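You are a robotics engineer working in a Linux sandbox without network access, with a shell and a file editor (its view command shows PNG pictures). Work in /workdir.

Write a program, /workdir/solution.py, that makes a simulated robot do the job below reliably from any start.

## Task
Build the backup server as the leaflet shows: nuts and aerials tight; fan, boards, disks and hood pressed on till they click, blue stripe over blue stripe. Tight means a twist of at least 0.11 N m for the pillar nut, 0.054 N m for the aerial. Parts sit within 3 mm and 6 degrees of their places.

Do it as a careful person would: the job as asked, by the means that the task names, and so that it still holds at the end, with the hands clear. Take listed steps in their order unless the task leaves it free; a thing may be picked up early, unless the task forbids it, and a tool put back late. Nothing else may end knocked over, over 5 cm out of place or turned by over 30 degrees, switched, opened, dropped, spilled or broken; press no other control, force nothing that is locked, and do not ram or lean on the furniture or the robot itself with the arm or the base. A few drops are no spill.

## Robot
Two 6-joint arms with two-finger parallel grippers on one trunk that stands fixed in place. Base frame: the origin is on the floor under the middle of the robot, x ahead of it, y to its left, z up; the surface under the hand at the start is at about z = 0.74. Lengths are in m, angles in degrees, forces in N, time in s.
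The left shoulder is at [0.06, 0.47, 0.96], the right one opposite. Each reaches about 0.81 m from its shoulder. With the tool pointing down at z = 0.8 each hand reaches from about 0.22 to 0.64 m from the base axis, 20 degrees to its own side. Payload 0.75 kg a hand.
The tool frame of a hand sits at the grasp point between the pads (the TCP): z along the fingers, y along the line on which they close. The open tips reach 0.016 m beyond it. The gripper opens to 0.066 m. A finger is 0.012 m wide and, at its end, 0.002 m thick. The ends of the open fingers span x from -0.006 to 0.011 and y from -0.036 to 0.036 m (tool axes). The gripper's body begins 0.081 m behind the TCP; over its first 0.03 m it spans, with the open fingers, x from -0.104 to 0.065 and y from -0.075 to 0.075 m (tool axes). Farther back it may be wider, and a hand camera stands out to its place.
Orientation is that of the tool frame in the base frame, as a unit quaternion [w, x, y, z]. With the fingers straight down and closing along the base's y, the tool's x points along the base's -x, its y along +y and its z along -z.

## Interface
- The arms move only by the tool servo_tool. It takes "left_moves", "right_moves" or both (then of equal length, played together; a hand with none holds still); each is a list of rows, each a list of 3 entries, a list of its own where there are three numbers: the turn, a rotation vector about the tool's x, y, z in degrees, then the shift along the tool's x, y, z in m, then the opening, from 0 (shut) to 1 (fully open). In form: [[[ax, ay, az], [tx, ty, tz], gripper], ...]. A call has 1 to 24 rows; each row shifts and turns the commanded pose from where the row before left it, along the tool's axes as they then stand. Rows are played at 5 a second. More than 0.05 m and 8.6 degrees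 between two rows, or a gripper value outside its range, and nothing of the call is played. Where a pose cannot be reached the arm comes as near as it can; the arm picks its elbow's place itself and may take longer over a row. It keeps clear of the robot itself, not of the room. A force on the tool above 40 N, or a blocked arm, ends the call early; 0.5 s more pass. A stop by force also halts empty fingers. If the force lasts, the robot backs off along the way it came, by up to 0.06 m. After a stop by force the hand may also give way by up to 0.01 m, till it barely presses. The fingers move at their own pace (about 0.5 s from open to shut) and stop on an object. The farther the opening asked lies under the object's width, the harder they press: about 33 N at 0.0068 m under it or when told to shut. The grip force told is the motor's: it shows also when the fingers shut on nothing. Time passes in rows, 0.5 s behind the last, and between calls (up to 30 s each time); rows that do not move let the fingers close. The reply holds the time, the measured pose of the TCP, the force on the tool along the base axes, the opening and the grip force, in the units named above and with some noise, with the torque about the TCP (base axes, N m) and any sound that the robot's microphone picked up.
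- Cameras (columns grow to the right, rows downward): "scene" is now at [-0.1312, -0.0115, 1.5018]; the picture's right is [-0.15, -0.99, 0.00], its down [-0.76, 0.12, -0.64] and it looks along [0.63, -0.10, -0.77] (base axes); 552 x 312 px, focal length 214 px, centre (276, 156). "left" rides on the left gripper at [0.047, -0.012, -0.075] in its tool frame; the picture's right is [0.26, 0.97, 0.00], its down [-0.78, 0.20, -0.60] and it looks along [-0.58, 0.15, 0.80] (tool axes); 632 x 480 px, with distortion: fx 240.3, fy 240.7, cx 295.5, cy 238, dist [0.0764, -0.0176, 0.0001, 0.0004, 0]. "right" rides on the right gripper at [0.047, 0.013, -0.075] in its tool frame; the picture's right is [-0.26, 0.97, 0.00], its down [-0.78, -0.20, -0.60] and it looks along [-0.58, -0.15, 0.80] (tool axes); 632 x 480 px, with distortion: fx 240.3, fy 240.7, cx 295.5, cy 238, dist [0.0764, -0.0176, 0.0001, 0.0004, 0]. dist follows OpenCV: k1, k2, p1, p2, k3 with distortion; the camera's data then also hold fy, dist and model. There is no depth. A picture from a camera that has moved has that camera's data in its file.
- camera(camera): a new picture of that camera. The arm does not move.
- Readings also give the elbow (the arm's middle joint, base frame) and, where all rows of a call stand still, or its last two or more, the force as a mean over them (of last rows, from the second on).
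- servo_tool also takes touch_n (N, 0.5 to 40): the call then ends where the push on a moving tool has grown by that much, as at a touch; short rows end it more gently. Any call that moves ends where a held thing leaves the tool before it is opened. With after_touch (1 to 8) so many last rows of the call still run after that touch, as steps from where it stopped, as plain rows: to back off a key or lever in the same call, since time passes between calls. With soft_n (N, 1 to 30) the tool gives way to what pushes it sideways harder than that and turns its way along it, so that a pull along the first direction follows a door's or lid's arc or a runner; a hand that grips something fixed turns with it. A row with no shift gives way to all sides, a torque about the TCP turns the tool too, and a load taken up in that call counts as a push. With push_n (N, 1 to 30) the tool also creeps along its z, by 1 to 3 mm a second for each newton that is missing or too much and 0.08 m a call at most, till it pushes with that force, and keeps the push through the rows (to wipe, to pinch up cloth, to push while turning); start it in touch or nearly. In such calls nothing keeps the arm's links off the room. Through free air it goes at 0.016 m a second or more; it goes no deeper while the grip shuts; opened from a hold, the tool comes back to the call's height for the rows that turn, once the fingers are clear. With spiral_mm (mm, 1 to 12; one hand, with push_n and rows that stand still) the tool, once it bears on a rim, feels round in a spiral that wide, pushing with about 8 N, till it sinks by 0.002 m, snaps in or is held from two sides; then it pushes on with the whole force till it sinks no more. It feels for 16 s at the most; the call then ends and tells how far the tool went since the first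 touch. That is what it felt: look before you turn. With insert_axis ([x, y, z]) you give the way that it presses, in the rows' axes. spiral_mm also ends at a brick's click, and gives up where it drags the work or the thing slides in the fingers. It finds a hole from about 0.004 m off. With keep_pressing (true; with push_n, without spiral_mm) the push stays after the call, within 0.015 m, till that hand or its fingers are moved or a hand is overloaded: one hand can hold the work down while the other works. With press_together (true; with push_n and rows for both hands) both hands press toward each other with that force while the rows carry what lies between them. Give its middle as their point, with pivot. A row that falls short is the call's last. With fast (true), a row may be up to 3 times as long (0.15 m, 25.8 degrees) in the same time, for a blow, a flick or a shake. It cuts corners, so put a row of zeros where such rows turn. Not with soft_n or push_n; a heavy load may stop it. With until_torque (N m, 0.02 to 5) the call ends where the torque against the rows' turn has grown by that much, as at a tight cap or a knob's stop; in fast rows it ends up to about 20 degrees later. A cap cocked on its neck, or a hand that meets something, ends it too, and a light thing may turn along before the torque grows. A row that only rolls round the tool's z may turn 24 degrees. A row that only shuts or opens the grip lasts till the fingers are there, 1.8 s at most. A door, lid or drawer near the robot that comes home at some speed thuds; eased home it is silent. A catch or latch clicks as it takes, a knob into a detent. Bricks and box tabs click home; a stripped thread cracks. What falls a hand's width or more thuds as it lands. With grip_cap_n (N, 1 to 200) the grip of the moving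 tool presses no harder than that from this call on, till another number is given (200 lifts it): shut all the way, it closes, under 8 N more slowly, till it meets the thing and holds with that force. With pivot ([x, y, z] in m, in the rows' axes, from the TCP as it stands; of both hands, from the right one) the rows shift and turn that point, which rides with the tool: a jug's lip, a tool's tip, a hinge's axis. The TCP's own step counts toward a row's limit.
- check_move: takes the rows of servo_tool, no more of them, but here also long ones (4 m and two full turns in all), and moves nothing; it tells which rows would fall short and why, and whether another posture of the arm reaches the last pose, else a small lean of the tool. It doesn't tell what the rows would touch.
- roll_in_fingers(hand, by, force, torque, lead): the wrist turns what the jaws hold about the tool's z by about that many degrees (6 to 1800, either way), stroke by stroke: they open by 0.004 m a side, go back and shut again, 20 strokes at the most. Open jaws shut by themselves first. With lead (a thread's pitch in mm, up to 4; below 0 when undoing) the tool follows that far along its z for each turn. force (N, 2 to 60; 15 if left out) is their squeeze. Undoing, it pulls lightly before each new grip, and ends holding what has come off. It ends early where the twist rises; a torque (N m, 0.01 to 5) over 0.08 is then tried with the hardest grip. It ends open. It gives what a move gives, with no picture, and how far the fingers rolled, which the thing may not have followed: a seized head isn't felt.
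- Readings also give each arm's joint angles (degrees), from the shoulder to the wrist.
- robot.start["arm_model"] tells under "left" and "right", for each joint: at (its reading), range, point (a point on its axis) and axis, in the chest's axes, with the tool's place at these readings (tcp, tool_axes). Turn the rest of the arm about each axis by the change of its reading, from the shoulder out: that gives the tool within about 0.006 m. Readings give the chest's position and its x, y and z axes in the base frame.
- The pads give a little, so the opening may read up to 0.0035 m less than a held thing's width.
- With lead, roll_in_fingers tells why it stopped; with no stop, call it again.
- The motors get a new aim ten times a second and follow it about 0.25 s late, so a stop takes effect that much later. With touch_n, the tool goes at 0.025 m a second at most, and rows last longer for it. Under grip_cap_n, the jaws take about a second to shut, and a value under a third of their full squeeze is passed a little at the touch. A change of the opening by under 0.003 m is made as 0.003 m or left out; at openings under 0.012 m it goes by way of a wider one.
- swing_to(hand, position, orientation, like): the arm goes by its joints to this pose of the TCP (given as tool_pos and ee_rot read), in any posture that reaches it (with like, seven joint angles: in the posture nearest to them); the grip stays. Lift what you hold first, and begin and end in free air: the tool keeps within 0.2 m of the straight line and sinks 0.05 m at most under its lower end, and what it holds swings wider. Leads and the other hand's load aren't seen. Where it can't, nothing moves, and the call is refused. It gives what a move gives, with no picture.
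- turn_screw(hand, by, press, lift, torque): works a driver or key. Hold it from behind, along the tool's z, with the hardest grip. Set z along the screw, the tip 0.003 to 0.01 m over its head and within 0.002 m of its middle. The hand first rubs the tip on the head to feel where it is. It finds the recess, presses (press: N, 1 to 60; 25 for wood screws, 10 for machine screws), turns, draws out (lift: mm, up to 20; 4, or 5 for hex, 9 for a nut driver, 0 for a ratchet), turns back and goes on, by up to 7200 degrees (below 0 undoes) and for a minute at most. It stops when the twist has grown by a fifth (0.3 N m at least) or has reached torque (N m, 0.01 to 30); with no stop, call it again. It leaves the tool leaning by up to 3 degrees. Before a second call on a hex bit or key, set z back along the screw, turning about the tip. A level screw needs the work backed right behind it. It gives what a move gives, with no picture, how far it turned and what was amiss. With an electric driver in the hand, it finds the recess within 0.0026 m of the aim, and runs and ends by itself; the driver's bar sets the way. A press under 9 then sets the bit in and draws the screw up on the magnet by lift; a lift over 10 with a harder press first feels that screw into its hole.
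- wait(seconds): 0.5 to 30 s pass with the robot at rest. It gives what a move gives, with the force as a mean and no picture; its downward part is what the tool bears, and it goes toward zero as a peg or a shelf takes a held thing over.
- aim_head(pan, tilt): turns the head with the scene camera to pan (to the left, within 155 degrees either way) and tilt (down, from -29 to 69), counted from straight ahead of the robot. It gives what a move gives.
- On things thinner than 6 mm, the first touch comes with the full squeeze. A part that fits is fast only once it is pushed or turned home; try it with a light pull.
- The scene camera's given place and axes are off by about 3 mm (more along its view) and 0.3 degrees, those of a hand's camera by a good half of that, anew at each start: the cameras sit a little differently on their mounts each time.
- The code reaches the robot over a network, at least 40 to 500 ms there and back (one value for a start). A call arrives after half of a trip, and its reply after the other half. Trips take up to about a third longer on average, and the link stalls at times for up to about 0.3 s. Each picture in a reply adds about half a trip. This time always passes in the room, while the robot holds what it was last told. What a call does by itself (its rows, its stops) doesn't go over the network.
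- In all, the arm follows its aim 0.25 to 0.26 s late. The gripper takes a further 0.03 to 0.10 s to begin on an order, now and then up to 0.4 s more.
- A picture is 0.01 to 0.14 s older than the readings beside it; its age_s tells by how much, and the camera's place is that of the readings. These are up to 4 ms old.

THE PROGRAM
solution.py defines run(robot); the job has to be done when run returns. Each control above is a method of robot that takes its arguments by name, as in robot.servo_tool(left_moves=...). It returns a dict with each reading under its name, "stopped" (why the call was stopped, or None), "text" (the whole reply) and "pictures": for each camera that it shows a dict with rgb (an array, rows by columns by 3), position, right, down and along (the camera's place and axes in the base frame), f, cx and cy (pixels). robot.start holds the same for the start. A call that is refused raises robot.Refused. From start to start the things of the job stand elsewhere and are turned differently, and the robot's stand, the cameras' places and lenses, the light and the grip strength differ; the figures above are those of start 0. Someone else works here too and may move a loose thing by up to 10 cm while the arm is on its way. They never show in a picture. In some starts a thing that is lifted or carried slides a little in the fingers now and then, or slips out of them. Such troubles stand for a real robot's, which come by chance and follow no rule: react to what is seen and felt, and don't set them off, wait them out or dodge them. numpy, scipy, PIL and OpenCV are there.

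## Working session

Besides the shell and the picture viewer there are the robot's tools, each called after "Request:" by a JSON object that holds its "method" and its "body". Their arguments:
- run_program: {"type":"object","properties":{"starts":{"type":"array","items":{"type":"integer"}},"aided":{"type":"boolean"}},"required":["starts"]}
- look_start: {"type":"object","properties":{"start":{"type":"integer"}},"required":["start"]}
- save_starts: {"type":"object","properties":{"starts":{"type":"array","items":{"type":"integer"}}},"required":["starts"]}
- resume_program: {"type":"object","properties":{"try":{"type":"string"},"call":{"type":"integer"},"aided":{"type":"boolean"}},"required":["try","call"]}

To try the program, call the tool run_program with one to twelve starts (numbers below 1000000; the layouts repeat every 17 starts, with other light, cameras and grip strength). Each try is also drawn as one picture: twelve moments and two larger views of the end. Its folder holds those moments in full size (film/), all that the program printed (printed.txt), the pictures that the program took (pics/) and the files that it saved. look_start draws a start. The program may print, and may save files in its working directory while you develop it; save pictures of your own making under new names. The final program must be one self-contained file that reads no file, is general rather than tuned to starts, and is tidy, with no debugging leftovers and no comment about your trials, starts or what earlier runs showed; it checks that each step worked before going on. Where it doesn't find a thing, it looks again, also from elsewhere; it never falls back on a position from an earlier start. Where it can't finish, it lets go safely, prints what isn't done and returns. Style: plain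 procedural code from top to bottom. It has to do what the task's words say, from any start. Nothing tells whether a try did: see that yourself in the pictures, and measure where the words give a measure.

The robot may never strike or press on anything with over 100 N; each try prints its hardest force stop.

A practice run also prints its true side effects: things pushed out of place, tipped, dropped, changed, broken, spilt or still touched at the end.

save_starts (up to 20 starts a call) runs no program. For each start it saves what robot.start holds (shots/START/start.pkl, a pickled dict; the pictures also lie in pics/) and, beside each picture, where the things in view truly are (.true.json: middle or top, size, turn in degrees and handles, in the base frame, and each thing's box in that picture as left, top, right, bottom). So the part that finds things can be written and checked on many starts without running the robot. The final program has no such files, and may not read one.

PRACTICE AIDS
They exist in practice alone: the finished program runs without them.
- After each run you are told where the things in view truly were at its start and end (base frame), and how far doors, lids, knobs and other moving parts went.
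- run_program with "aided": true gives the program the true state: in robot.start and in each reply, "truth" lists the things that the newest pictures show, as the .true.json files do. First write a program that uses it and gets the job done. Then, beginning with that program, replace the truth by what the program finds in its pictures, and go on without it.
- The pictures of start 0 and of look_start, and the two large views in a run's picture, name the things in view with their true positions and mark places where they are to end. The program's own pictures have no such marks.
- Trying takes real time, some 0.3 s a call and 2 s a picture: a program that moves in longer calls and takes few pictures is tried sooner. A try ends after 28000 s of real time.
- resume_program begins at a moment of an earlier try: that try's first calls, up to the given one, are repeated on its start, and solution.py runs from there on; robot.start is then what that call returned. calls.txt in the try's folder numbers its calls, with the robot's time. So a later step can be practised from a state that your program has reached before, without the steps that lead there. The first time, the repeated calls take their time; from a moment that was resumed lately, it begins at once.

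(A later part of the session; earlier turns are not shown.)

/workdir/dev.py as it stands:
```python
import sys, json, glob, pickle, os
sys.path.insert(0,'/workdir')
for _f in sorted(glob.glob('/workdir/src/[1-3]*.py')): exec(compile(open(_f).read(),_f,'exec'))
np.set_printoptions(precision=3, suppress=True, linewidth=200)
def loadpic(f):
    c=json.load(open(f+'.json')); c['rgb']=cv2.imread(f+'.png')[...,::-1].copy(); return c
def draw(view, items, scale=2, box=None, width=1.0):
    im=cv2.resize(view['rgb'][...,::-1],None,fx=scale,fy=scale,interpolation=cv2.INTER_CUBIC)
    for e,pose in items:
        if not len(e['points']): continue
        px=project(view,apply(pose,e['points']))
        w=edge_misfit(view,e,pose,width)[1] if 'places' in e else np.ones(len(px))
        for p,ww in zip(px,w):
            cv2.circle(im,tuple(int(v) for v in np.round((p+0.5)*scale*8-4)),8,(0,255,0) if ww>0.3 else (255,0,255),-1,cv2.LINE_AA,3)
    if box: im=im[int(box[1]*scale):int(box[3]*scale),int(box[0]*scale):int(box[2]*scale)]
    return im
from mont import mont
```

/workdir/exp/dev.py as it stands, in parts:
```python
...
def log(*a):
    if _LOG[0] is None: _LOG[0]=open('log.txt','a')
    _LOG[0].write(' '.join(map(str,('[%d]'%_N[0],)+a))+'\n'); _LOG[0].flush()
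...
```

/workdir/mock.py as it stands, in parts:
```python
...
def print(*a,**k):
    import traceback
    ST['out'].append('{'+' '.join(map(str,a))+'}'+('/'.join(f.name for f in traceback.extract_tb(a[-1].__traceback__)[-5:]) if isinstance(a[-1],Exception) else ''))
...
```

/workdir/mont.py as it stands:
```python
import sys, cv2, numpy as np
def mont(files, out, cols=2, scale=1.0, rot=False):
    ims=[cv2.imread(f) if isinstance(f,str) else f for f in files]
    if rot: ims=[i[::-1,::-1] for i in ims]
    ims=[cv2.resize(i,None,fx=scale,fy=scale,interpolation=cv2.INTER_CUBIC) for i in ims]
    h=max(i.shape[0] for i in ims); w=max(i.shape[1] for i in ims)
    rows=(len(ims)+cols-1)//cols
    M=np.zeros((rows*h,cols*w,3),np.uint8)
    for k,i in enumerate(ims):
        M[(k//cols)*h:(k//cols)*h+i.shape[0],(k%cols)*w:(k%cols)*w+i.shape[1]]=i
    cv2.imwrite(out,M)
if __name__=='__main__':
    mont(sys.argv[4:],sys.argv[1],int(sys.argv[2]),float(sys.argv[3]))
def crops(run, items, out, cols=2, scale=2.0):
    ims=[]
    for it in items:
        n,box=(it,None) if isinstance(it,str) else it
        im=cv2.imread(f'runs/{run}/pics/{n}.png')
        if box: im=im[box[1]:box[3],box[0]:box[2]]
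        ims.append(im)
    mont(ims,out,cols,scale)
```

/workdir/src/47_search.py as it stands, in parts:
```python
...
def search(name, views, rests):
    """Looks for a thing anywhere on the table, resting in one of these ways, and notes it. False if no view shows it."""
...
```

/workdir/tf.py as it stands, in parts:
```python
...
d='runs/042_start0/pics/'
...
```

```bash
cd /workdir && cat src/45_looking.py src/25_parts.py; cat pushes.py tw.py lg.sh res.sh
```

```text
# ---------------------------------------------------------------- looking

def take_view(hand):
    view = make_view(listen(SESSION["robot"].camera(camera=hand))["pictures"][hand])
    view.update(hand=hand, width=ARMS[hand]["width"], joints=joints_for(hand, view["told"] @ inverse(MOUNTS[hand])))
    ARMS[hand]["joints"] = view["joints"]
    stand_at(hand, view["joints"])
    return view


def eyes_on(point, dips, distances):
    """Camera poses all round a point, from which it shows clear of the fingers. Dips count in degrees from straight up."""
    return np.array([frame(p=point) @ bearing @ spin(Y, dip * DEG) @ shift(z=-distance) @ twirl @ spin(X, -20 * DEG)
                     for bearing in spins(18) for dip in dips for distance in distances for twirl in spins(8)])


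def recall(view):
    """Puts the hand, in thought, where it was when it took this view."""
    stand_at(view["hand"], view["joints"])
    return view


def back_to_now():
    for hand in HANDS:
        stand_at(hand, ARMS[hand]["joints"])


def fingers_of(hand, width):
    return [(FINGERS[side], pose_of(hand) @ shift(y=side * width / 2)) for side in SIDES]


def bodies_before(hand, but=None):
    """All known things, the gap before the table, and the other hand if it is at work, with their poses."""
    worker = other(hand)
    return ([(shape_of(name), pose_of(name)) for name in THINGS if name in NODES and name != but]
            + [(FLOOR, shift(SESSION.get("near", 0.18), 0, TABLE_Z))]
            + (fingers_of(worker, ARMS[worker]["width"]) + [(HAND_BODY, pose_of(worker))] if held_by(worker) else []))


def bodies_in(view, but=None):
    """The hand's own fingers and all that is before them, with their poses in the camera's frame."""
    eye = inverse(pose_of(view["hand"] + " camera"))
    return [(shape, eye @ pose) for shape, pose in fingers_of(view["hand"], view["width"]) + bodies_before(view["hand"], but)]


def take_in(view, name, fit, floor):
    """Lets the filter learn from a fit, but never more than `floor` allows."""
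    soften = np.linalg.inv(np.eye(6) + fit["told"] @ floor)
    learn(view["hand"] + " camera", name, soften @ fit["told"], soften @ (fit["told"] + fit["trust"]) @ fit["twist"])


def finger_edges(view, pose):
    """Points on those outlines of the two fingers that stand dark against what lies behind them."""
    tip, heel = np.array([8.54, 0.05, 16.66]), np.array([-1.85, 0.05, 16.66])
    lines = ((tip, heel, np.linspace(0.25, 0.75, 5)), (heel, np.array([-23.14, 5.72, -45]), np.linspace(0.04, 0.85, 30)),
             (tip, np.array([19.95, 30.21, -45]), np.linspace(0.04, 0.45, 30)))
    points = np.vstack([a + np.outer(shares, b - a) for a, b, shares in lines]) * MM + Y * view["width"] / 2
    steps = np.vstack([np.tile(unit(b - a), (len(shares), 1)) for a, b, shares in lines]) * MM
    points, steps, inside = (np.vstack([v * (1, side, 1) for side in SIDES]) for v in (points, steps, 0 * points + points.mean(0)))
    edges = dict(points=points, steps=steps, signed=np.ones(len(points), bool))
    pixels, normals = edge_pixels(view, edges, pose)
    outward = np.sign(((pixels - project(view, apply(pose, inside))) * normals).sum(1))
    return dict(edges, change=np.outer(outward, (150.0, 150, 150)))


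def look_at_fingers(view):
    """The empty fingers tell how the camera sits on its mount."""
    hand = view["hand"]
    pose, doubt = between(hand + " camera", hand), doubt_between(hand + " camera", hand)
    edges, trust = finger_edges(view, pose), np.linalg.inv(doubt)
    twist, told, share = settle_twist(view, edges, pose, likely_twists(view, edges, pose, doubt, 1)[0], trust, 3)
    if share > 0.5:
        take_in(view, hand, dict(twist=twist, told=told, trust=trust), spread(0.3, 0.3))


def calibrate(views):
    """Looks at each hand's fingers before the brightest background that its views offer."""
    for hand in HANDS:
        own = [view for view in views if view["hand"] == hand]
        merged = dict(own[-1], image=np.max([view["image"] for view in own], axis=0))
        merged.pop("slopes", None)
        look_at_fingers(recall(merged))


def fit_thing(view, name, extra=0):
    camera = view["hand"] + " camera"
    doubt = doubt_between(camera, name) + spread(0.05, 0.05) + extra
    shaded = name == "case" and holder_of("hood") and norm(between("case", "hood")[:2, 3]) < 0.05
    shape = SHAPES["shaded case"] if shaded else shape_of(name)
    return fit_shape(view, shape, between(camera, name), doubt, bodies_in(view, name), pose_of(camera)[2, :3])


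def notice(view, name, shifted=np.zeros((6, 6)), mover=None, least=0.42):
    """Looks for a thing where it should be, or within the doubt `shifted` by which it or `mover` may have gone.

    Gives the share of its edges that show: 0 if it is not there, None if this view cannot tell.
    """
    fit = fit_thing(view, name, shifted)
    if fit is None:
        return None
    dim = root_of(name) in SESSION["dim"] or name in ("case", "fan") and fit["surprise"] < 2
    if fit["share"] < (least if shifted.any() else 0.22 if dim else 0.33) or fit["surprise"] > 6:
        return 0
    shape = shape_of(name)
    loosen(mover or name, shifted)
    take_in(view, name, fit, spread_about(frame(p=fit["edges"]["points"].mean(0)), 0.12, 0.012 / norm(shape["high"] - shape["low"])))
    return fit["share"]


def face_of(name):
    """What shows of a thing: of the closed case, that is the hood."""
    return "hood" if name == "case" and in_place("hood") else name


def creep(shifts, turns, name=None):
    """The doubt that comes of sliding on the table, for an upright thing or for this one as it lies."""
    return spread_about(frame(pose_of(name)[:3, :3].T), (shifts, shifts, 0.1), (0.1, 0.1, turns))


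def slip(hand, shifts, turns):
    """The doubt that comes of the held part sliding between the pads."""
    return spread_about(ARMS[hand]["grip"]["pads"], (shifts, 0.03, shifts), (0.1, turns, 0.1))


def shown(view, name):
    """How large a thing stands in a view, counting only what is not hidden."""
    eye, shape = inverse(pose_of(recall(view)["hand"] + " camera")), shape_of(name)
    probes = np.array([(x, y, 0.8) for x in np.linspace(0, 1, 4) for y in np.linspace(0, 1, 4)])
    points = apply(eye @ pose_of(name), shape["low"] + (shape["high"] - shape["low"]) * probes)
    clear = in_picture(view, project(view, points)) & (points[:, 2] > 0.02)
    others = bodies_in(view, name)[:len(FINGERS) if name in HOLDERS else None]
    clear &= cast(points / points[:, 2:], others, eye[:3, 2])[0] > points[:, 2]
    return clear.mean() ** 2 * max(-unit(points.mean(0)) @ eye[:3, 2], 0) / norm(points.mean(0))


def check_way_round(view):
    """The hood has the same outline both ways round. Breaks off if this view shows that it stands the other way."""
    fits = []
    for _ in SIDES:
        fits.append(fit_thing(view, "hood", creep(2, 1)))
        reframe("hood", spin(Z, np.pi))
    if all(fits) and fits[1]["share"] > fits[0]["share"] + 0.15:
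        reframe("hood", spin(Z, np.pi))
        raise Trouble("the hood stands the other way round")


def make_sure(view, name):
    """Learns from a view where a thing is, and what it rides on. Breaks off if they are gone."""
    root = root_of(name)
    face = face_of(root)
    if root == "hood":
        check_way_round(view)
    share = notice(view, face)
    for far in ((3, 2), (8, 4)):
        share = notice(view, face, creep(*far, root), root) or 0 if share == 0 else share
    if root in LARGE and share and share < 0.5:
        notice(view, face, creep(10, 0.3), root, share + 0.12)
    seen = [share] + ([notice(view, face_of(name))] if face_of(name) != face and (share != 0 or kind_of(name) not in EDGE_ON) else [])
    if 0 in seen and (not any(seen) or root in HOLDERS and support(view, name) < 0.12):
        lose(root)


def look(hand, *names):
    """Takes a picture and learns from it where the held part and these things are."""
    view, held = take_view(hand), held_by(hand)
    if held is None:
        look_at_fingers(view)
    elif kind_of(held) not in EDGE_ON:
        loosen(held, slip(hand, 0.25, 0.25))
        if notice(view, held) == 0:
            view["puzzling"] = notice(view, held, slip(hand, 4, 9)) == 0
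    for name in names:
        make_sure(view, name)
    return view


def look_round(view, but=None):
    """Checks that the other things in plain view are still in their places."""
    for name in THINGS:
        if name in NODES and NODES[name]["parent"] is None and name not in SESSION["dim"] | {but}:
            if shown(view, face_of(name)) > 3:
                make_sure(view, name)


# ---------------------------------------------------------------- the parts, in mm, from the middle of their underside

SIDES = (-1, 1)


def case_solids():
    solids = block(0, 0, 98.5, 73.5, 2.3, 8.7, "black") + fence(0, 0, 94.6, 69.6, 2.2, 8.7, 21.3, "black")
    solids += block(0, 0, 92.4, 67.4, 8, 12.3, "board", 0) + block(0, -73.5, 30, 0.2, 5, 8.5, "blue")
    solids += block(-33, 0, 22.15, 22.15, 12.3, 16.9, "black") + block(-33, 0, 15.15, 15.15, 16.8, 17, "gold")
    for i in SIDES:
        for j in SIDES:
            solids += block(-33 + i * 20.9, j * 16.2, 1.25, 6, 17, 19.9, "black", 0)
            solids += block(-33 + i * 16.2, j * 20.9, 6, 1.25, 17, 19.9, "black", 0)
        solids += rod(-33, i * 44, 4.3, 12.3, 21.6, "brass", 0) + rod(-33, i * 44, 1.6, 21.6, 32.6, "steel")
    solids += fence(-68.1, -55, 17.85, 4.85, 2.55, 12.3, 19.5, "blue")
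    for memory, disk in ((-79, 45), (13, 77)):
        solids += fence(memory, 0, 4.8, 37.7, 2.5, 12.3, 19.5, "white") + fence(disk, 0, 7.85, 53.2, 2.5, 12.3, 29.5, "black")
    return solids


def hood_solids():
    solids = block(0, 0, 98.5, 73.5, 0, 86, "hood") + block(0, 0, 39.15, 7.1, 86, 103.4, "grey")
    for i in SIDES:
        solids += rod(i * 75, 52, 5, 86, 88.9, "brass", 0.4) + rod(i * 75, 52, 2.7, 88.9, 94.9, "brass")
    for x in np.linspace(-81.8, -16.75, 16):
        solids += block(x, -38.5, 1.05, 20.85, 86, 86.05, "grey", 0.25)
    return solids


def sink_solids():
    solids = block(0, 0, 23.2, 23.8, 0, 22, "fins")
    for x in np.linspace(-22.3, 22.3, 13):
        solids += block(x, 0, 0.9, 23.8, 22, 22.3, "steel", 0.15)
    for j in SIDES:
        solids += block(0, j * 24.7, 23, 0.8, 22.3, 25.9, "steel") + block(0, j * 37.6, 7.65, 14, 0, 4, "steel")
        solids += rod(0, j * 44, 2.85, 4, 4.05, "grey")
    return solids


def card_holder_solids():
    solids = block(0, 0, 45, 132.5, 0, 14, "wood") + fence(0, -112.6, 20, 6.6, 4, 14, 20.6, "wood")
    for i in SIDES:
        solids += fence(i * 22.2, -49.2, 6.6, 40.15, 4, 14, 20.6, "wood") + fence(i * 22.2, 68.3, 9.5, 55.1, 4, 14, 27.3, "wood")
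    return solids


def peg_holder_solids():
    return (block(0, 0, 115, 25, 0, 14, "wood") + block(-87, 0, 12, 12, 14, 22, "wood", 0)
            + [s for x in (-39.5, 5.5, 50.5, 95.5) for s in rod(x, 0, 1.7, 14, 22, "wood", 0)])


def memory_solids():
    return block(0, 0, 0.85, 35, 0, 30, "green") + [s for y in (-25.7, -8.57, 8.57, 25.7)
                                                    for s in block(0, y, 2.1, 6.45, 7.2, 26.9, "chip")]


SHAPES = {kind: make_shape(solids) for kind, solids in {
    "case": case_solids(),
    "shaded case": (block(0, 0, 98.5, 73.5, 2.3, 8.7, "dark") + block(0, 0, 94.6, 69.6, 8.7, 21.3, "dark")
                    + block(0, -73.5, 30, 0.2, 5, 8.5, "blue")),
    "hood": hood_solids(),
    "heat sink": sink_solids(),
    "card holder": card_holder_solids(),
    "peg holder": peg_holder_solids(),
    "memory": memory_solids(),
    "processor": block(0, 0, 19, 19, 0.4, 1, "board") + block(0, 0, 16, 16, 1, 4.7, "lid"),
    "fan": block(0, 0, 23, 23, 0, 12, "grey") + rod(0, 0, 20.9, 12, 12.05, "red", 0.5),
    "nut": rod(0, 0, 4.5, 0.2, 22.5, "brass") + rod(0, 0, 7.4, 22.5, 33.6, "brass"),
    "wireless card": block(0, 0, 15, 0.8, 0, 32, "azure") + block(0, 0, 11.2, 1.8, 7, 28.5, "steel"),
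    "disk": block(0, 0, 5, 50, 0, 70, "steel") + block(0, 0, 5.05, 40.5, 52.7, 64.1, "red", 0.5),
    "aerial": rod(0, 0, 6.8, 0, 20.5, "black") + rod(0, 0, 6.25, 20.5, 84.3, "black", taper=0.63),
}.items()}


def at(x, y, z):
    return shift(x * MM, y * MM, z * MM)


# Where the holders keep their parts, and where the leaflet puts each part: (on what, where).
STORES = {
    "processor": ("peg holder", at(-87.3, 0, 21.2)),
    "aerial 1": ("peg holder", at(50.5, 0, 14)),
    "aerial 2": ("peg holder", at(95.5, 0, 14)),
    "wireless card": ("card holder", at(0, -112.5, 13.6)),
    "memory 1": ("card holder", at(-22.2, -49.1, 13.6)),
    "memory 2": ("card holder", at(22.2, -49.1, 13.6)),
    "disk 1": ("card holder", at(-22.2, 68.5, 13.4)),
    "disk 2": ("card holder", at(22.2, 68.5, 13.4)),
}
SEATS = {
    "processor": ("case", at(-33, 0, 17)),
    "heat sink": ("case", at(-33, 0, 22)),
    "nut 1": ("case", at(-33, -44, 26)),
    "nut 2": ("case", at(-33, 44, 26)),
    "fan": ("heat sink", at(0, 0, 22.3)),
    "wireless card": ("case", at(-68.05, -55, 12.4)),
    "memory 1": ("case", at(-79, 0, 12.4)),
    "memory 2": ("case", at(13, 0, 12.4)),
    "disk 1": ("case", at(45, 0, 12.4)),
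    "disk 2": ("case", at(77, 0, 12.4)),
    "hood": ("case", at(0, 0, 10.4)),
    "aerial 1": ("hood", at(-75, 52, 88.9)),
    "aerial 2": ("hood", at(75, 52, 88.9)),
}
RODS = ("nut", "aerial")
EDGE_ON = ("wireless card", "memory", "disk", "case")
HOLDERS = ("card holder", "peg holder")
LARGE = ("case", "hood") + HOLDERS
THINGS = ("case",) + HOLDERS + tuple(SEATS)


def kind_of(name):
    return name.rstrip(" 12")


def shape_of(name):
    return SHAPES[kind_of(name)]
import sys,re,glob
kind=sys.argv[1]
for pat in sys.argv[2:]:
  for f in sorted(glob.glob('runs/%s*/log.txt'%pat)):
    cur=None; out=[]
    for l in open(f):
        m=re.match(r'\[(\d+)\] pick \w+ ([a-z ]+?)( \d)? \[',l)
        if m:
            if out and cur and cur.startswith(kind): print(f[5:-8],cur,' '.join(out))
            cur=m.group(2)+(m.group(3) or ''); out=[]; n=m.group(1); cur+='@'+n
        m=re.search(r'push to ([-\d.]+) (\d+)N -> \[(.*?)\]',l)
        if m:
            v=[float(x) for x in m.group(3).split()]; out.append('%sN(%.1f,%.1f|%.1f)'%(m.group(2),*v))
        if 'line_up l' in l or 'line_up r' in l: out.append('L')
        if 'square_up l' in l or 'square_up r' in l: out.append('SQ')
        if 'snap' in l or 'click' in l and 'PRINT' not in l: out.append('*')
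    if out and cur and cur.startswith(kind): print(f[5:-8],cur,' '.join(out))
import sys,re,glob,numpy as np
for pat in sys.argv[1:]:
  for f in sorted(glob.glob('runs/%s*/log.txt'%pat)):
    strokes=[]
    for l in open(f):
        if re.match(r'\[\d+\] take_again',l): strokes.append([])
        m=re.search(r'roll (-?\d+) twist ([-\d.]+)',l)
        if m and strokes: strokes[-1].append((int(m.group(1)),float(m.group(2))))
        m=re.search(r'BUILT (\w+ ?\d?) (\w+).*?true \[.*?, .*?, (.*?)\]',l)
        if 'BUILT' in l:
            if strokes:
                s=' | '.join('%d: '%(-100*st[0][1])+' '.join('%d'%(100*t) for a,t in st[1:]) for st in strokes if st)
                print(f[9:16],m and m.group(1),m and m.group(3),s)
            strokes=[]
#!/bin/bash
# lg.sh RUN from to [all]
f=$(ls -d runs/$1*)/log.txt
if [ -z "$4" ]; then
awk -F'[][]' -v a=$2 -v b=$3 '$2>=a && $2<=b' $f | grep -v "see .* share 0.[5-9].*surprise [0-2]" | grep -v "let_go\|next_hop\|plan_case_path \.\|step_back\|  roll " | sed 's/  */ /g; s/array(//g' | cut -c1-150
else awk -F'[][]' -v a=$2 -v b=$3 '$2>=a && $2<=b' $f | sed 's/  */ /g; s/array(//g' | cut -c1-150; fi
#!/bin/bash
# res.sh RUN CK NAME : build a resume of one part from a checkpoint
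echo "RES=('$1','$2','$3')" > exp/r0.py
python3 build.py exp/dev.py exp/fitlog.py exp/r0.py exp/r1.py
grep "CHECKPOINT ${2//_/ } " runs/$1/log.txt
```

```bash
cd /workdir && cat exp/dev.py | head -120; cat exp/fitlog.py; ./lg.sh 073_start203 118 135 all
```

```text
# ---- development harness (not part of the final program)
import pickle, time, os
_LOG=[None]; _N=[0]; _TRUTH={}
KIND={'server case':'case','server hood':'hood','slotted holder':'card holder','peg holder':'peg holder','cooling fan':'fan','pillar nut':'nut','heat sink':'heat sink','processor':'processor','aerial':'aerial','hard disk':'disk','memory module':'memory','wireless card':'wireless card'}
np.set_printoptions(precision=2,suppress=True,linewidth=200)
def log(*a):
    if _LOG[0] is None: _LOG[0]=open('log.txt','a')
    _LOG[0].write(' '.join(map(str,('[%d]'%_N[0],)+a))+'\n'); _LOG[0].flush()
def say(*a): log(*a); print(*a)
def tw(T): t=to_twist(T); return np.round(np.r_[t[:3]/MM,t[3:]/DEG],1)
class Spy:
    def __init__(s,r): s.r=r; s.start=r.start; s.Refused=r.Refused
    def __getattr__(s,k):
        def f(**kw):
            _N[0]+=1; rep=getattr(s.r,k)(**kw)
            if rep.get('truth') is not None and rep.get('pictures'): _TRUTH['now']=rep['truth']
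            lines=[l for l in rep.get('text','').replace('. ','.\n').split('\n') if any(w in l.lower() for w in ('click','snap','thud','crack','sound','heard','left the','slid','slip'))]
            if rep.get('stopped') or lines: log('   <%s>'%k,rep.get('stopped'),lines)
            return rep
        return f
def save(tag):
    pickle.dump((NODES,DOUBT,ARMS,{k:v for k,v in SESSION.items() if k!='robot'},_N[0]),open('ck_%s.pkl'%tag.replace(' ','_'),'wb')); log('CHECKPOINT',tag,'call',_N[0])
def load(robot,path):
    n,d,a,s,c=pickle.load(open(path,'rb')); NODES.update(n); DOUBT[:]=d; ARMS.update(a)
    for h in HANDS:
        ARMS[h].setdefault('drift',np.zeros(6))
        if held_by(h): ARMS[h]['grip']=next(g for g in GRIPS[kind_of(held_by(h))] if np.allclose(g['pose'],ARMS[h]['grip']['pose']))
    pass; SESSION.update(dict(astray=set(),dim=set(),fast=set(),fell={},origins={},misses=[],clutter=[]),**s); SESSION.update(robot=Spy(robot),heard=""); _N[0]=c
def truth(name):
    ts=[t for t in _TRUTH.get('now',[]) if KIND.get(t['name'])==kind_of(name)]
    if not ts or name not in NODES: return None
    c=apply(pose_of(name),(shape_of(name)['low']+shape_of(name)['high'])/2); t=min(ts,key=lambda t:norm(t['centre']-c))
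    return 'true %s yaw %s tilt %s est-true %s'%(t['centre'],t['yaw'],t['tilt'],np.round((c-t['centre'])/MM,0))
_notice=notice; _take_view=take_view; _fit_thing=fit_thing; _LAST={}
def fit_thing(view,name,*a,**k):
    _LAST['fit']=f=_fit_thing(view,name,*a,**k); return f
def notice(view,name,*a,**k):
    r=_notice(view,name,*a,**k); f=_LAST['fit']
    if view.get('call')==_N[0] and not SESSION.get('quiet'):
        log('   see',name,bool(r),f and 'share %.2f n %d surprise %.1f %s'%(f['share'],len(f['edges']['points']),f['surprise'],np.round(np.r_[f['twist'][:3]/MM,f['twist'][3:]/DEG],1)))
        if f:
            im=view.setdefault('drawn',cv2.resize(view['rgb'][...,::-1],None,fx=2,fy=2,interpolation=cv2.INTER_CUBIC)); e=f['edges']
            for p,w in zip(project(view,apply(f['pose'],e['points'])),edge_misfit(view,e,f['pose'],1.0)[1]):
                cv2.circle(im,tuple(int(v) for v in np.round((p+0.5)*16-4)),8,(0,255,0) if w>0.3 else (255,0,255),-1,cv2.LINE_AA,3)
            cv2.imwrite('see_%04d.jpg'%_N[0],im)
    return r
def take_view(hand):
    v=_take_view(hand); v['call']=_N[0]; return v
def state(h): a=ARMS[h]; return 'F %s T %s w %.1f sq %.0f'%(a['force'],a['torque'],a['width']/MM,a['squeeze'])
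def _wrap(fname,after=None):
    f=globals()[fname]
    def g(*a,**k):
        d=lambda x: x if isinstance(x,str) else ('lean %s w %.0f at %s'%(x['lean'],x['width']/MM,np.round(x['pads'][:3,3]/MM)) if isinstance(x,dict) else (np.round(np.r_[x[:3,3]/MM,heading(x)/DEG,np.arccos(np.clip(x[2,2],-1,1))/DEG]).astype(int) if getattr(x,'shape',0)==(4,4) else (x if np.isscalar(x) else '.')))
        log(fname,*[d(x) for x in a]); t=time.time(); r=f(*a,**k)
        if after: log('  ',fname,'done %.0fs'%(time.time()-t),after(*a))
        return r
    globals()[fname]=g
_wrap('pick',lambda h,n,*a:(state(h),tw(NODES[n]['pose']@ARMS[h]['grip']['pose'])))
_wrap('put',lambda h,*a:state(h)); _wrap('let_go',lambda h,*a:state(h)); _wrap('plan_case_path',lambda *a:''); _wrap('next_hop',lambda *a:'')
_close_views=close_views
def close_views(n):
    log('close_views',n,np.round((pose_of(n)@middle_of(n))[:3,3]/MM)); vs=_close_views(n)
    pickle.dump((n,beliefs(),{h:dict(ARMS[h]) for h in HANDS},{k:v for k,v in SESSION.items() if k!='robot'},[{k:v for k,v in w.items() if k in ('rgb','told','focal','centre','dist','gain','hand','width','joints','call')} for w in vs],_TRUTH.get('now')),open('close_%d.pkl'%_N[0],'wb')); return vs
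_examine=examine
def examine(n,vs):
    SESSION['quiet']=True; t=time.time(); r=_examine(n,vs); SESSION['quiet']=False
    log('EXAMINED',n,r,'%.0fs'%(time.time()-t),'evidence %.2f'%evidence(n,vs),'tilt %.0f'%(np.arccos(pose_of(n)[2,2])/DEG),truth(n)); return r
def rel(n,seat): t=off_seat(n,seat); return np.round(np.r_[t[:3]/MM,t[3:]/DEG],1)
def inhand(h): return tw(NODES[held_by(h)]['pose']@ARMS[h]['grip']['pose']) if held_by(h) else None
_roll=roll
def roll(h,angle,*a):
    r=_roll(h,angle,*a); log('     roll %.0f twist %.2f w %.1f'%(angle/DEG,twist_on(h),ARMS[h]['width']/MM)); return r
_push=push_down
def push_down(h,seat,height,force,*a):
    r=_push(h,seat,height,force,*a); n=held_by(h); log('     push to %.1f %dN ->'%(height/MM,force),rel(n,SEATS[n][1])[:3],np.round(r[3:]/DEG,1),state(h)); return r
_watch=watch
def watch(h):
    n=held_by(h); a=rel(n,SEATS[n][1]); _watch(h); log('   WATCH',n,a,'->',rel(n,SEATS[n][1]))
_wrap('square_up',lambda h:inhand(h)); _wrap('start_thread',lambda h,s:state(h)); _wrap('take_again',lambda h,n,*a:(state(h),np.round(between(h,n)[:3,3]/MM,1),truth(n)))
_wrap('line_up',lambda h,*a:inhand(h)); [_wrap(k,lambda n,v:n in NODES and (NODES[n]['parent'],np.round(pose_of(n)[:3,3]/MM),np.round(pose_of(n)[2,2],2),truth(n))) for k in ('find_small','find_large')]; _wrap('lose');  _wrap('set_down'); _wrap('step_back')
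_wrap('draw_case',lambda p:(tw(inverse(pose_of('case'))@p[-1]),truth('case')))
_look=look
def look(h,*n):
    v=_look(h,*n); k=held_by(h)
    if k=='case': T=pose_of(k); log('     carrying',np.round(np.r_[T[:3,3]/MM,heading(T)/DEG,T[2,:2]/DEG],1),inhand(h),'load %.1f'%ARMS[h]['load'],state(h),truth(k))
    elif k: log('     held',k,inhand(h),truth(k))
    return v
_move=move; MOVES=[]
def move(h,stops,pace=0.03,free=True):
    import inspect
    q0=ARMS[h]['joints'].copy(); sl=ARMS[h]['slack'].copy(); _move(h,stops,pace,free); a=ARMS[h]
    e=jacobian(h,stops[-1])[:3]@(a['joints']-stops[-1])
    with open('moves.pkl','ab') as f: pickle.dump(dict(n=_N[0],hand=h,start=([q0]+stops)[-2],q0=q0,goal=stops[-1],aim=a['aim'].copy(),got=a['joints'].copy(),slack=sl,load=a['load'],wrench=on_part(h,stops[-1],a['load']*Z),held=held_by(h),free=free,pace=pace,by=inspect.stack()[1].function),f)
_build_in=build_in
def build_in(n):
    t=time.time(); c=_N[0]; r=_build_in(n); log('BUILT',n,r,'calls',_N[0]-c,'real %.0f'%(time.time()-t),truth(n)); save('done '+n); return r
_print=print
_SET=[0]; MAXSET=[8]
class Abort(BaseException): pass
def print(*a):
    log('PRINT',*a); _print('[%d]'%_N[0],*a)
    if isinstance(a[-1],Exception) and not isinstance(a[-1],Trouble):
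        import traceback; log('CRASH',traceback.format_exc()); _print('CRASH',traceback.format_exc()[-600:])
    if str(a[0]).startswith('Setback'):
        _SET[0]+=1; save('setback%d'%_SET[0])
        if _SET[0]>=MAXSET[0]: raise Abort('too many setbacks')
def say(*a): print(*a)
_wake=wake_arms
def wake_arms(r): _wake(Spy(r))
_survey=first_survey
def first_survey(): _survey(); save('survey')
_run=run
def run(r):
    try: _run(r)
    except Abort as e: _print('ABORT',e)
_close=close_on
def close_on(h,n,g):
    try: _close(h,n,g)
    except Trouble: log('   MISSED',n,'wanted %.1f'%(g['width']/MM),_W[0]); raise
_W=[None]; _sw=set_width
def set_width(h,w):
    _sw(h,w)
    if w==0: _W[0]=state(h)
[118] see processor True share 0.62 n 137 surprise 1.8 [ 0.9 -0.1 0.9 -0.1 0.5 0.2]
[118] held processor [-1.5 0. -0. -0.1 -0.6 -0.1] true [0.332, 0.162, 0.773] yaw 1.0 tilt 1 est-true [ 1. 1. -0.]
[118] line_up left [-33 0 17 0 0] 0.006500000000000001 False
[121] see processor True share 0.66 n 113 surprise 0.8 [ 0.2 -0. 0.1 0. -0.1 0.1]
[121] see case True share 0.72 n 642 surprise 1.9 [ 0.6 1. 1.1 -0.1 -0.4 0.1]
[121] held processor [-1.4 0. -0.1 -0.1 -0.5 -0.1] true [0.407, 0.056, 0.794] yaw 19.0 tilt 1 est-true [ 0. -0. -1.]
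[123] see processor True share 0.60 n 142 surprise 1.2 [ 0.2 0. 0.2 0.2 -0. 0.1]
[123] see case True share 0.70 n 608 surprise 1.0 [ 0.2 0.2 0.2 -0. -0. 0. ]
[123] held processor [-1.2 0.1 -0.3 0.1 -0.5 -0.2] true [0.408, 0.055, 0.771] yaw 20.0 tilt 1 est-true [ 0. 0. -1.]
[124] line_up done 7s [-1.2 0.1 -0.3 0.1 -0.5 -0.2]
[125] push to 0.0 2N -> [ 2.1 -0.9 2. ] [-0.4 -0.1 0.1] F [-3.4 4.2 6.7] T [0.17 0.02 0.07] w 36.4 sq 32
[126] push to 0.0 5N -> [ 2.3 -1.2 1.8] [ 0.1 -0.1 -0.2] F [-4.7 7. 8.5] T [ 0.1 -0.1 -0.02] w 36.4 sq 32
[126] let_go left case
[128] let_go done 1s F [ 3.3 -2.9 -1.3] T [-0.01 0.06 0.04] w 48.3 sq 0
[130] see case True share 0.68 n 749 surprise 1.2 [-0.3 0.2 0.1 -0. -0. 0. ]
[130] see processor True share 0.72 n 146 surprise 2.4 [ 2.8 -0.7 -0.1 0.2 -2.7 -1.5]
[130] BUILT processor True calls 99 real 166 true [0.409, 0.056, 0.761] yaw 17.0 tilt 5 est-true [-2. -0. -1.]
[130] CHECKPOINT done processor call 130
[130] next_hop heat sink . .
[130] next_hop done 0s 
[130] pick left heat sink [260 222 740 0 0] lean 0 w 46 at [ 0. 0. 14.]
```

```bash
cd /workdir && python3 pushes.py processor 067 068 071 072 073 | cut -c1-220
```

```text
067_start156 processor@205 L 2N(-0.7,0.1|0.6) 5N(-0.8,0.1|0.4)
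067_start157 processor@97 L 2N(0.2,-0.2|-0.2) 5N(-0.4,-1.1|-0.1)
067_start158 processor@115 L 2N(1.4,1.3|2.4) 2N(-1.3,-0.0|0.0) 5N(-1.0,0.1|-0.1)
067_start159 processor@149 L 2N(-0.3,0.2|-0.6) 5N(-0.3,0.4|-0.6)
067_start160 processor@108 L 2N(0.2,-0.0|-0.4) 5N(0.3,-0.1|-0.4)
067_start161 processor@85 L 2N(-0.2,0.6|0.3) 5N(-0.2,0.6|0.3)
067_start162 processor@99 L 2N(0.3,0.2|0.7) 5N(0.3,0.2|0.7)
067_start163 processor@78 L 2N(-0.9,1.1|0.6) 5N(-0.8,1.0|0.6)
067_start164 processor@109 L 2N(-0.7,0.1|0.5) 5N(-0.6,1.0|0.6)
067_start165 processor@103 L 2N(0.5,-0.9|0.3) 5N(-0.3,-1.0|-0.4)
067_start166 processor@105 L 2N(1.0,-0.2|1.3) 5N(1.1,-0.3|1.3)
067_start167 processor@108 L 2N(-1.2,0.0|0.5) 5N(-1.3,0.1|0.5)
068_start164 processor@137 L 2N(-0.8,-0.3|0.4) 5N(-1.3,0.4|-0.8)
068_start165 processor@106 L 2N(0.3,0.3|-0.1) 5N(0.3,-0.1|-0.1)
068_start168 processor@113 L 2N(0.8,1.1|1.5) 5N(1.6,1.2|1.5)
068_start169 processor@86 L 2N(-0.8,0.4|0.7) 5N(-0.6,0.2|0.5)
068_start170 processor@191 L 2N(-0.1,-0.5|1.3) 5N(-0.7,0.3|-0.2)
068_start171 processor@200 L 2N(-0.4,1.3|-1.2) 5N(0.1,1.1|-1.4)
068_start172 processor@129 L 2N(-0.2,-0.9|1.2) 5N(-0.2,-1.0|1.1)
068_start173 processor@131 L 2N(-0.2,0.5|-0.1) 5N(0.2,-0.5|-0.5)
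068_start174 processor@77 L 2N(0.4,0.2|0.8) 5N(0.1,0.1|0.7)
068_start175 processor@167 L 2N(-0.5,0.4|0.1) 5N(-0.5,0.6|0.1)
068_start176 processor@122 L 2N(0.3,-0.3|0.3) 5N(0.5,0.1|0.3)
068_start177 processor@113 L 2N(0.8,-0.4|0.7) 5N(1.5,-0.5|-0.5)
071_start178 processor@119 L 2N(-0.1,-0.5|-0.4) 5N(-0.1,-1.1|-0.7)
071_start179 processor@100 L 2N(0.0,0.1|1.2) 5N(0.1,-0.0|1.3)
071_start180 processor@76 L 2N(1.3,1.7|1.7) 5N(0.7,2.0|1.1)
071_start181 processor@118 L 2N(-0.4,-1.4|1.5) 5N(-0.6,-1.3|1.3)
071_start182 processor@106 L 2N(-0.3,-0.1|-0.7) 5N(-0.5,-0.8|-0.7)
071_start183 processor@146 L 2N(0.2,-0.2|0.4) 5N(0.4,-0.7|0.4)
071_start184 processor@105 L 2N(-0.9,0.8|1.1) 5N(-1.0,0.9|1.0)
071_start185 processor@111 L 2N(0.1,0.3|1.3) 5N(1.5,1.8|1.5)
071_start185 processor@141 L 2N(0.4,-0.5|0.0) 5N(0.4,-0.8|-0.0)
071_start186 processor@83 L 2N(0.7,-0.2|1.9) 5N(0.9,-1.1|1.6)
071_start187 processor@135 L 2N(-0.9,0.2|1.4) 5N(-1.1,-0.1|1.4)
071_start188 processor@137 L 2N(0.2,-0.6|0.2) 5N(0.2,-0.4|-0.1)
071_start189 processor@132 L 2N(0.6,-0.3|0.9) 5N(-0.4,-0.1|-0.1)
072_start190 processor@109 L 2N(0.4,-0.3|-0.1) 5N(1.1,-0.7|-0.2)
072_start191 processor@76 L 2N(1.0,0.6|-1.0) 5N(0.6,-0.1|-1.2)
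072_start192 processor@162 L
072_start192 processor@193 L 2N(-1.0,0.7|-1.0) 5N(-0.5,1.3|-1.0)
072_start193 processor@129 L 2N(-0.0,0.7|-0.4) 5N(0.0,1.1|-0.4)
072_start194 processor@90 L 2N(-0.2,0.1|0.7) 5N(0.2,0.3|0.7)
072_start195 processor@90 L
072_start195 processor@120 L 2N(0.3,0.0|-0.2) 5N(0.5,-0.2|-0.2)
072_start196 processor@112 L 2N(-0.1,0.0|-0.2) 5N(-0.2,1.0|-0.2)
072_start197 processor@80 L 2N(-0.7,-0.5|-0.2) 5N(-0.2,-0.1|-0.1)
072_start198 processor@106 L 2N(-0.1,-0.7|-0.7) 5N(-0.2,-0.6|-0.7)
072_start199 processor@106 L 2N(-0.1,-0.2|-0.1) 5N(-0.0,-0.5|-0.1)
072_start200 processor@106 L
072_start200 processor@133 L 2N(0.0,0.2|-0.5) 5N(0.1,-0.2|-0.5)
072_start201 processor@108 L
072_start201 processor@136 L 2N(0.8,-0.1|-0.6) 5N(0.7,-0.1|-0.6)
073_start202 processor@113 L 2N(0.5,0.7|1.3) 5N(1.2,0.6|1.4)
073_start203 processor@106 L 2N(2.1,-0.9|2.0) 5N(2.3,-1.2|1.8)
073_start204 processor@160 L 2N(0.1,-0.8|-1.0) 5N(-0.8,-1.6|-1.6)
073_start205 processor@144 L 2N(0.2,-0.3|0.9) 5N(0.7,-0.5|0.7)
073_start206 processor@128 L 2N(-0.2,-0.2|0.4) 5N(0.3,-0.3|0.4)
073_start207 processor@163 L 2N(0.8,-0.0|-0.1) 5N(0.7,0.0|-0.1)
073_start208 processor@99 L
073_start208 processor@154 L 2N(-0.2,0.6|1.2) 5N(-0.0,-0.0|1.2)
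073_start209 processor@119 L 2N(-0.6,0.3|-0.1) 5N(-0.6,0.7|-0.1)
073_start210 processor@149 L 2N(-0.7,-0.3|-0.5) 5N(-0.6,-0.1|-0.5)
073_start211 processor@94 L 2N(0.9,-0.1|0.4) 5N(1.4,-0.6|0.1)
073_start212 processor@89 L 2N(-0.7,0.1|0.8) 5N(-0.8,0.2|0.9)
073_start213 processor@174 L 2N(0.2,-0.1|-0.9) 5N(0.3,0.1|-1.0)
```

```bash
cd /workdir && cat > t21.py <<'E'
import re,glob,sys
import numpy as np
rows=[]
for pat in ('066','067','068','071','072','073'):
  for f in sorted(glob.glob('runs/%s*/log.txt'%pat)):
    L=open(f).read().split('\n')
    for i,l in enumerate(L):
        if 'BUILT %s'%sys.argv[1] in l or 'off its seat' in l and sys.argv[1] in l:
            j=i
            while j>i-8 and 'see %s'%sys.argv[1] not in L[j]: j-=1
            m=re.search(r'share ([\d.]+).*surprise ([\d.]+) \[(.*?)\]',L[j])
            t=re.search(r'true \[.*?, .*?, (.*?)\] yaw \S+ tilt (\d+)',l)
            if m:
                v=np.array([float(x) for x in m.group(3).split()])
                rows.append((np.hypot(*v[:2]),f[5:-8],m.group(1),m.group(2),v,t.groups() if t else l[-40:]))
for r in sorted(rows,key=lambda r:-r[0])[:16]: print('%.1f'%r[0],*r[1:])
print(len(rows))
E
python3 t21.py processor; python3 t21.py "heat sink"
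```

```text
4.1 066_start87 0.66 3.3 [-0.1 -4.1  1.  -3.6 -0.1 -1.2] processor: the processor is off its seat
2.9 073_start203 0.72 2.4 [ 2.8 -0.7 -0.1  0.2 -2.7 -1.5] ('0.761', '5')
2.7 071_start185 0.65 2.3 [ 2.7  0.   1.  -1.7 -1.1  1.7] processor: the processor is off its seat
1.3 072_start192 0.74 1.3 [ 0.6  1.1 -1.5  1.   0.1  0.1] ('0.76', '0')
1.2 073_start204 0.72 1.4 [-0.7 -1.  -1.3 -1.7 -0.6  0.3] ('0.76', '0')
1.0 067_start166 0.64 1.5 [-1.   0.1 -1.1 -0.   2.4 -0.1] ('0.76', '0')
0.9 071_start182 0.75 1.6 [-0.8 -0.5 -1.4  1.6  1.5  0. ] ('0.76', '0')
0.9 072_start198 0.98 1.3 [-0.8 -0.5 -1.7  0.3  0.2 -0. ] ('0.76', '0')
0.9 072_start197 0.63 1.2 [ 0.4  0.8 -1.5  0.4  0.2  0. ] ('0.76', '0')
0.8 067_start159 0.73 0.9 [ 0.2  0.8 -0.8  1.  -0.1  0.1] ('0.76', '0')
0.8 072_start193 0.66 0.9 [ 0.4  0.7 -0.5  1.2 -0.5  0. ] ('0.76', '0')
0.8 072_start201 0.78 1.1 [ 0.5 -0.6 -1.3  0.1 -1.1  0.3] ('0.76', '0')
0.7 071_start184 0.73 0.8 [-0.7 -0.2 -0.9  0.   0.4 -0.1] ('0.76', '0')
0.7 073_start211 0.59 0.8 [ 0.7 -0.2 -0.9  0.4  0.6  0.1] ('0.76', '0')
0.7 068_start164 0.58 0.8 [-0.5 -0.5 -0.8  0.6 -0.4  0. ] ('0.76', '0')
0.7 071_start185 0.62 1.1 [ 0.7 -0.1 -1.3 -0.1 -1.   0.2] ('0.76', '0')
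63
1.2 073_start210 0.79 0.8 [ 0.4  1.1 -0.6  0.  -0.1  0.1] ('0.775', '0')
1.1 068_start168 0.73 0.8 [ 0.7 -0.9 -0.5  0.  -0.2  0.1] ('0.775', '0')
1.1 072_start195 0.73 0.8 [ 0.7  0.9 -0.4  0.3  0.1 -0. ] ('0.775', '0')
1.1 067_start166 0.76 0.8 [ 0.8 -0.8 -0.4  0.3  0.2 -0.1] ('0.775', '0')
1.1 072_start190 0.69 0.8 [-0.5  1.  -0.6 -0.1 -0.2  0.1] ('0.775', '0')
1.1 067_start159 0.81 0.8 [-0.9 -0.6 -0.4 -0.  -0.1 -0. ] ('0.775', '0')
1.1 067_start164 0.70 0.7 [ 0.6 -0.9 -0.3  0.   0.  -0. ] ('0.775', '0')
1.1 073_start204 0.72 0.8 [-0.4  1.  -0.7  0.2 -0.2  0.1] ('0.775', '0')
1.1 073_start208 0.71 0.8 [-0.7 -0.8 -0.5  0.2 -0.3  0.2] ('0.775', '0')
1.0 073_start203 0.76 2.5 [-0.6  0.8  0.6 -0.3 -4.7 -0.1] heat sink: the heat sink is off its seat
1.0 068_start171 0.71 0.8 [ 0.7 -0.7 -0.5  0.2 -0.2 -0. ] ('0.775', '0')
1.0 068_start169 0.74 0.7 [-0.4  0.9 -0.4  0.3  0.1 -0. ] ('0.775', '0')
0.9 071_start185 0.77 0.7 [-0.9  0.3 -0.5 -0.  -0.2 -0.1] ('0.775', '0')
0.9 073_start209 0.79 0.7 [-0.5  0.8 -0.4  0.1  0.6 -0.4] ('0.775', '0')
0.9 071_start181 0.71 0.7 [-0.2  0.9 -0.5  0.1 -0.2  0.2] ('0.775', '0')
0.9 073_start202 0.77 0.7 [ 0.7 -0.6 -0.4  0.1 -0.2 -0. ] ('0.775', '0')
65
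```

```bash
cd /workdir && cat src/40_arms.py; cat t20.py
```

```text
# ---------------------------------------------------------------- moving the arms

# The joints sag under gravity and have a dead band, so each aim is set beyond its goal by both.
SAG = np.array([[0, 0, 0], [-2.5, -2.1, -0.55], [0, -2.0, -0.5], [0, 0, -2.6], [0, 0, -2.6], [0, 0, 0]]) * DEG
DEAD_BAND = np.array([0.32, 0.15, 0.35, 0.1, 0.07, 0.26]) * DEG
BAND_PER_SAG = np.array([0, 0.55, 0, 0, 0, 0])
FULL_WIDTH = 0.066
LEVERS = np.array([1, 1, 1, 0.05, 0.05, 0.05])

ARMS = {}
SESSION = {}


class Trouble(Exception):
    """A step did not go as it should."""


class OutOfReach(Trouble):
    """A step cannot be done where things now stand."""


def lose(name):
    """Breaks off the step, so that this thing and what it stands on are looked for before the next try."""
    SESSION["astray"] |= {name, root_of(name) if name in NODES else name}
    raise Trouble("the " + name + " is not where it was")


def listen(reply):
    SESSION["heard"] += "".join(line for line in reply.get("text", "").splitlines() if "heard" in line)
    return reply


def take_readings(reply):
    for hand in HANDS:
        joints = np.delete(reply[hand + "_joint angles"], 2) * DEG * JOINT_SIGNS[hand]
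        slope = jacobian(hand, joints)[:3] * 0.035 * DEG
        gap = reply[hand + "_tool_pos"] - tool_pose(hand, joints)[:3, 3]
        joints += slope.T @ np.linalg.solve(slope @ slope.T + (0.08 * MM) ** 2 * np.eye(3), gap) * 0.035 * DEG
        ARMS[hand].update(joints=joints, width=reply[hand + "_width"], squeeze=reply[hand + "_grasp_force"],
                          force=np.array(reply[hand + "_wrist_force"]), torque=np.array(reply[hand + "_wrist_torque"]))
        stand_at(hand, joints)
    return listen(reply)


def sag(hand, joints):
    frames = joint_frames(hand, joints)
    elbow, wrist, tcp = frames[2][:3, 3], frames[3][:3, 3], apply(frames[5], HAND_LENGTH * Z)
    links = np.array([elbow - SHOULDERS[hand], wrist - elbow, tcp - wrist])
    axes = np.array([T[:3, :3] @ axis for T, axis in zip(frames, JOINT_AXES)])
    return (SAG * (axes @ np.cross(links, -Z).T)).sum(1)


def yielding(hand, joints, wrench):
    """How far the aims must lie beyond the joints for the tool to exert this force and torque."""
    return jacobian(hand, joints).T @ wrench / STIFFNESS


def on_part(hand, joints, force):
    """The wrench at the TCP that puts this force on the middle of the held part."""
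    held = held_by(hand)
    lever = tool_pose(hand, joints)[:3, :3] @ NODES[held]["pose"][:3, 3] if held else np.zeros(3)
    return np.r_[force, np.cross(lever, force)]


def lead(hand, joints, ways):
    """How far each aim must lie beyond its joint to move it this way (-1 or 1), or to leave it at rest (0)."""
    droop = sag(hand, joints) + yielding(hand, joints, on_part(hand, joints, ARMS[hand]["load"] * Z))
    low, high = ARMS[hand]["slack"] + ARMS[hand]["drift"] + droop + np.outer((-1, 1), DEAD_BAND + BAND_PER_SAG * np.abs(droop))
    return (high + low) / 2 + ways * np.maximum(high - low, 0) / 2


def check_hold(hand, stopped):
    name = held_by(hand)
    if name and ("left the tool" in (stopped or "") or ARMS[hand]["width"] < 0.2 * ARMS[hand]["grip"]["width"]):
        ARMS[hand]["load"] = 0.0
        SESSION["fell"][name] = flattened(pose_of(name))
        del NODES[name]
        if name == "case":
            note(name, None, SESSION["fell"][name], creep(8, 4))
        lose(name)


def play(hand, rows, aim):
    """Plays rows that end at these joint aims. Gives the reason if the hand was stopped on the way."""
    stopped = None
    while rows and not stopped:
        stopped = take_readings(SESSION["robot"].servo_tool(**{hand + "_moves": rows[:24]}))["stopped"]
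        rows = rows[24:]
    ARMS[hand]["aim"] = aim
    if stopped:
        hold_still(hand)
    check_hold(hand, stopped)
    return stopped


def opening_rows(hand, width):
    """The row that brings the fingers to this width while the hand stands still."""
    if width is None:
        return []
    ARMS[hand]["opening"] = float(np.clip(width / FULL_WIDTH, 0, 1))
    return [[[0, 0, 0], [0, 0, 0], ARMS[hand]["opening"]]]


def set_width(hand, width):
    play(hand, opening_rows(hand, width) * 2, ARMS[hand]["aim"])


def send(hand, aims):
    """Leads the hand through these joint aims."""
    rows = []
    for last, aim in zip([ARMS[hand]["aim"]] + aims, aims):
        whole = to_twist(inverse(tool_pose(hand, last)) @ tool_pose(hand, aim))
        count = 1 + int(max(norm(whole[:3]) / 0.045, norm(whole[3:]) / (8 * DEG), np.abs(aim - last).max() / (9 * DEG)))
        poses = [tool_pose(hand, joints) for joints in np.linspace(last, aim, count + 1)]
        steps = [to_twist(inverse(a) @ b) for a, b in zip(poses, poses[1:])]
        rows += [[(step[3:] / DEG).tolist(), step[:3].tolist(), ARMS[hand]["opening"]] for step in steps]
    return play(hand, rows, aims[-1])


def roll(hand, angle, width=None):
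    """Turns the last joint alone to this angle, after bringing the fingers to this width."""
    aim, rows = ARMS[hand]["aim"], opening_rows(hand, width)
    count = 1 + int(abs(angle - aim[5]) / (23 * DEG))
    rows += [[[0, 0, (angle - aim[5]) / count / DEG], [0, 0, 0], ARMS[hand]["opening"]]] * count
    return play(hand, rows, np.r_[aim[:5], angle])


def ways_between(hand, start, goal):
    return np.sign(goal - start) * (np.abs(goal - start) * norm(jacobian(hand, start).T * LEVERS) > 0.2 * MM)


def aims_between(hand, start, goal, rows):
    """Aims that ease the joints from one posture to another, and rest there for a row."""
    ways = ways_between(hand, start, goal)
    shares = (1 - np.cos(np.linspace(0.5 if rows > 3 else 1.5, np.pi, rows + 1)[1:])) / 2
    return [joints + lead(hand, joints, ways) for joints in start + np.outer(np.r_[shares, 1], goal - start)]


def glide(hand, goal, rows, push=0.0):
    """Moves straight to these joint readings, at the end pushing down with this force if something is in the way."""
    aims = aims_between(hand, ARMS[hand]["joints"], goal, rows)
    if push:
        aims[-1:] = [aims[-1] + yielding(hand, goal, on_part(hand, goal, -push * Z)) * share for share in (0.4, 0.8, 1, 1)]
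    return send(hand, aims)


def relax(hand):
    glide(hand, ARMS[hand]["joints"], 1)


def move(hand, stops, pace=0.03, free=True):
    """Moves by way of these joint readings, with this many metres to a row. In free air it learns from its misses."""
    arm, aims = ARMS[hand], []
    for start, goal in zip([arm["joints"]] + stops, stops):
        way = max(norm(jacobian(hand, (start + goal) / 2)[:3] @ (goal - start)), np.abs(goal - start).max() * 0.3)
        arm["drift"] *= 0.85 * np.exp(-way / 0.1)
        aims += aims_between(hand, start, goal, 2 + int(way / pace))
    if send(hand, aims):
        raise Trouble("the " + hand + " hand met something")
    if free:
        ways, short = ways_between(hand, start, goal), np.clip(goal - arm["joints"], -0.6 * DEG, 0.6 * DEG)
        arm["slack"] += np.where([ways < 0, ways > 0], 0.12 * short, 0.04 * short * np.abs(ways))
        arm["drift"] += 0.4 * short * np.abs(ways)


def settle(hand, goal, tolerance=0.8 * MM, free=True):
    """Brings the joint readings to the goal."""
    for allowed in tolerance * np.linspace(1, 2, 7):
        if norm(jacobian(hand, goal) @ (goal - ARMS[hand]["joints"]) * LEVERS) > allowed:
            move(hand, [goal], 6 * MM, free)


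def aim_anew(hand, aim):
    """Sets the joints' aims outright: the sum of many rows strays from them, and a stop loses track of them."""
    pose = tool_pose(hand, aim)
    x, y, z, w = Rotation.from_matrix(pose[:3, :3]).as_quat()
    like = np.insert(aim * JOINT_SIGNS[hand] / DEG, 2, 0)
    try:
        take_readings(SESSION["robot"].swing_to(hand=hand, position=pose[:3, 3].tolist(), orientation=[w, x, y, z], like=like.tolist()))
    except SESSION["robot"].Refused:
        pass
    ARMS[hand]["aim"] = aim


def hold_still(hand):
    aim_anew(hand, ARMS[hand]["joints"] + lead(hand, ARMS[hand]["joints"], 0))


def wake_arms(robot):
    SESSION.update(robot=robot, heard="", astray=set(), dim=set(), fast=set(), origins={}, fell={}, misses=[], clutter=[])
    note_hands()
    for hand in HANDS:
        ARMS[hand] = dict(opening=1.0, load=0.0, slack=np.zeros((2, 6)), drift=np.zeros(6))
    take_readings(robot.start)
    for hand in HANDS:
        hold_still(hand)
__name__='x'; exec(open('t5.py').read())
np.set_printoptions(precision=1,suppress=True,linewidth=200)
for run in ('072_start190','072_start195','071_start178'):
    state(run,'done_heat_sink'); name='nut 1'
    stance,hand,grip,target=next_hop(name,fitting_costs(name))
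    tool=stance@grip['pose']; print(run,hand,grip['lean'],grip['opening'],'tcp',tool[:3,3]/MM,'x',tool[:3,0]*100,'y',tool[:3,1]*100,'z',tool[:3,2]*100, 'roomy',roomy_opening(name,tool,grip))
    for t in THINGS:
        if t in NODES and t!=name:
            b=moved_balls(inverse(pose_of(t))@tool,hand_balls(grip['opening'])); g=shape_gaps(shape_of(t),b[:,:3],1)-b[:,3]
            if g.min()<0.025:
                top=apply(pose_of(t),shape_of(t)['high']*Z)
                print('   ',t,'gap %.1f'%(g.min()/MM),'ball',hand_balls(grip['opening'])[g.argmin()]/MM,'top in tool',apply(inverse(tool),top)/MM,'top',top/MM)
```

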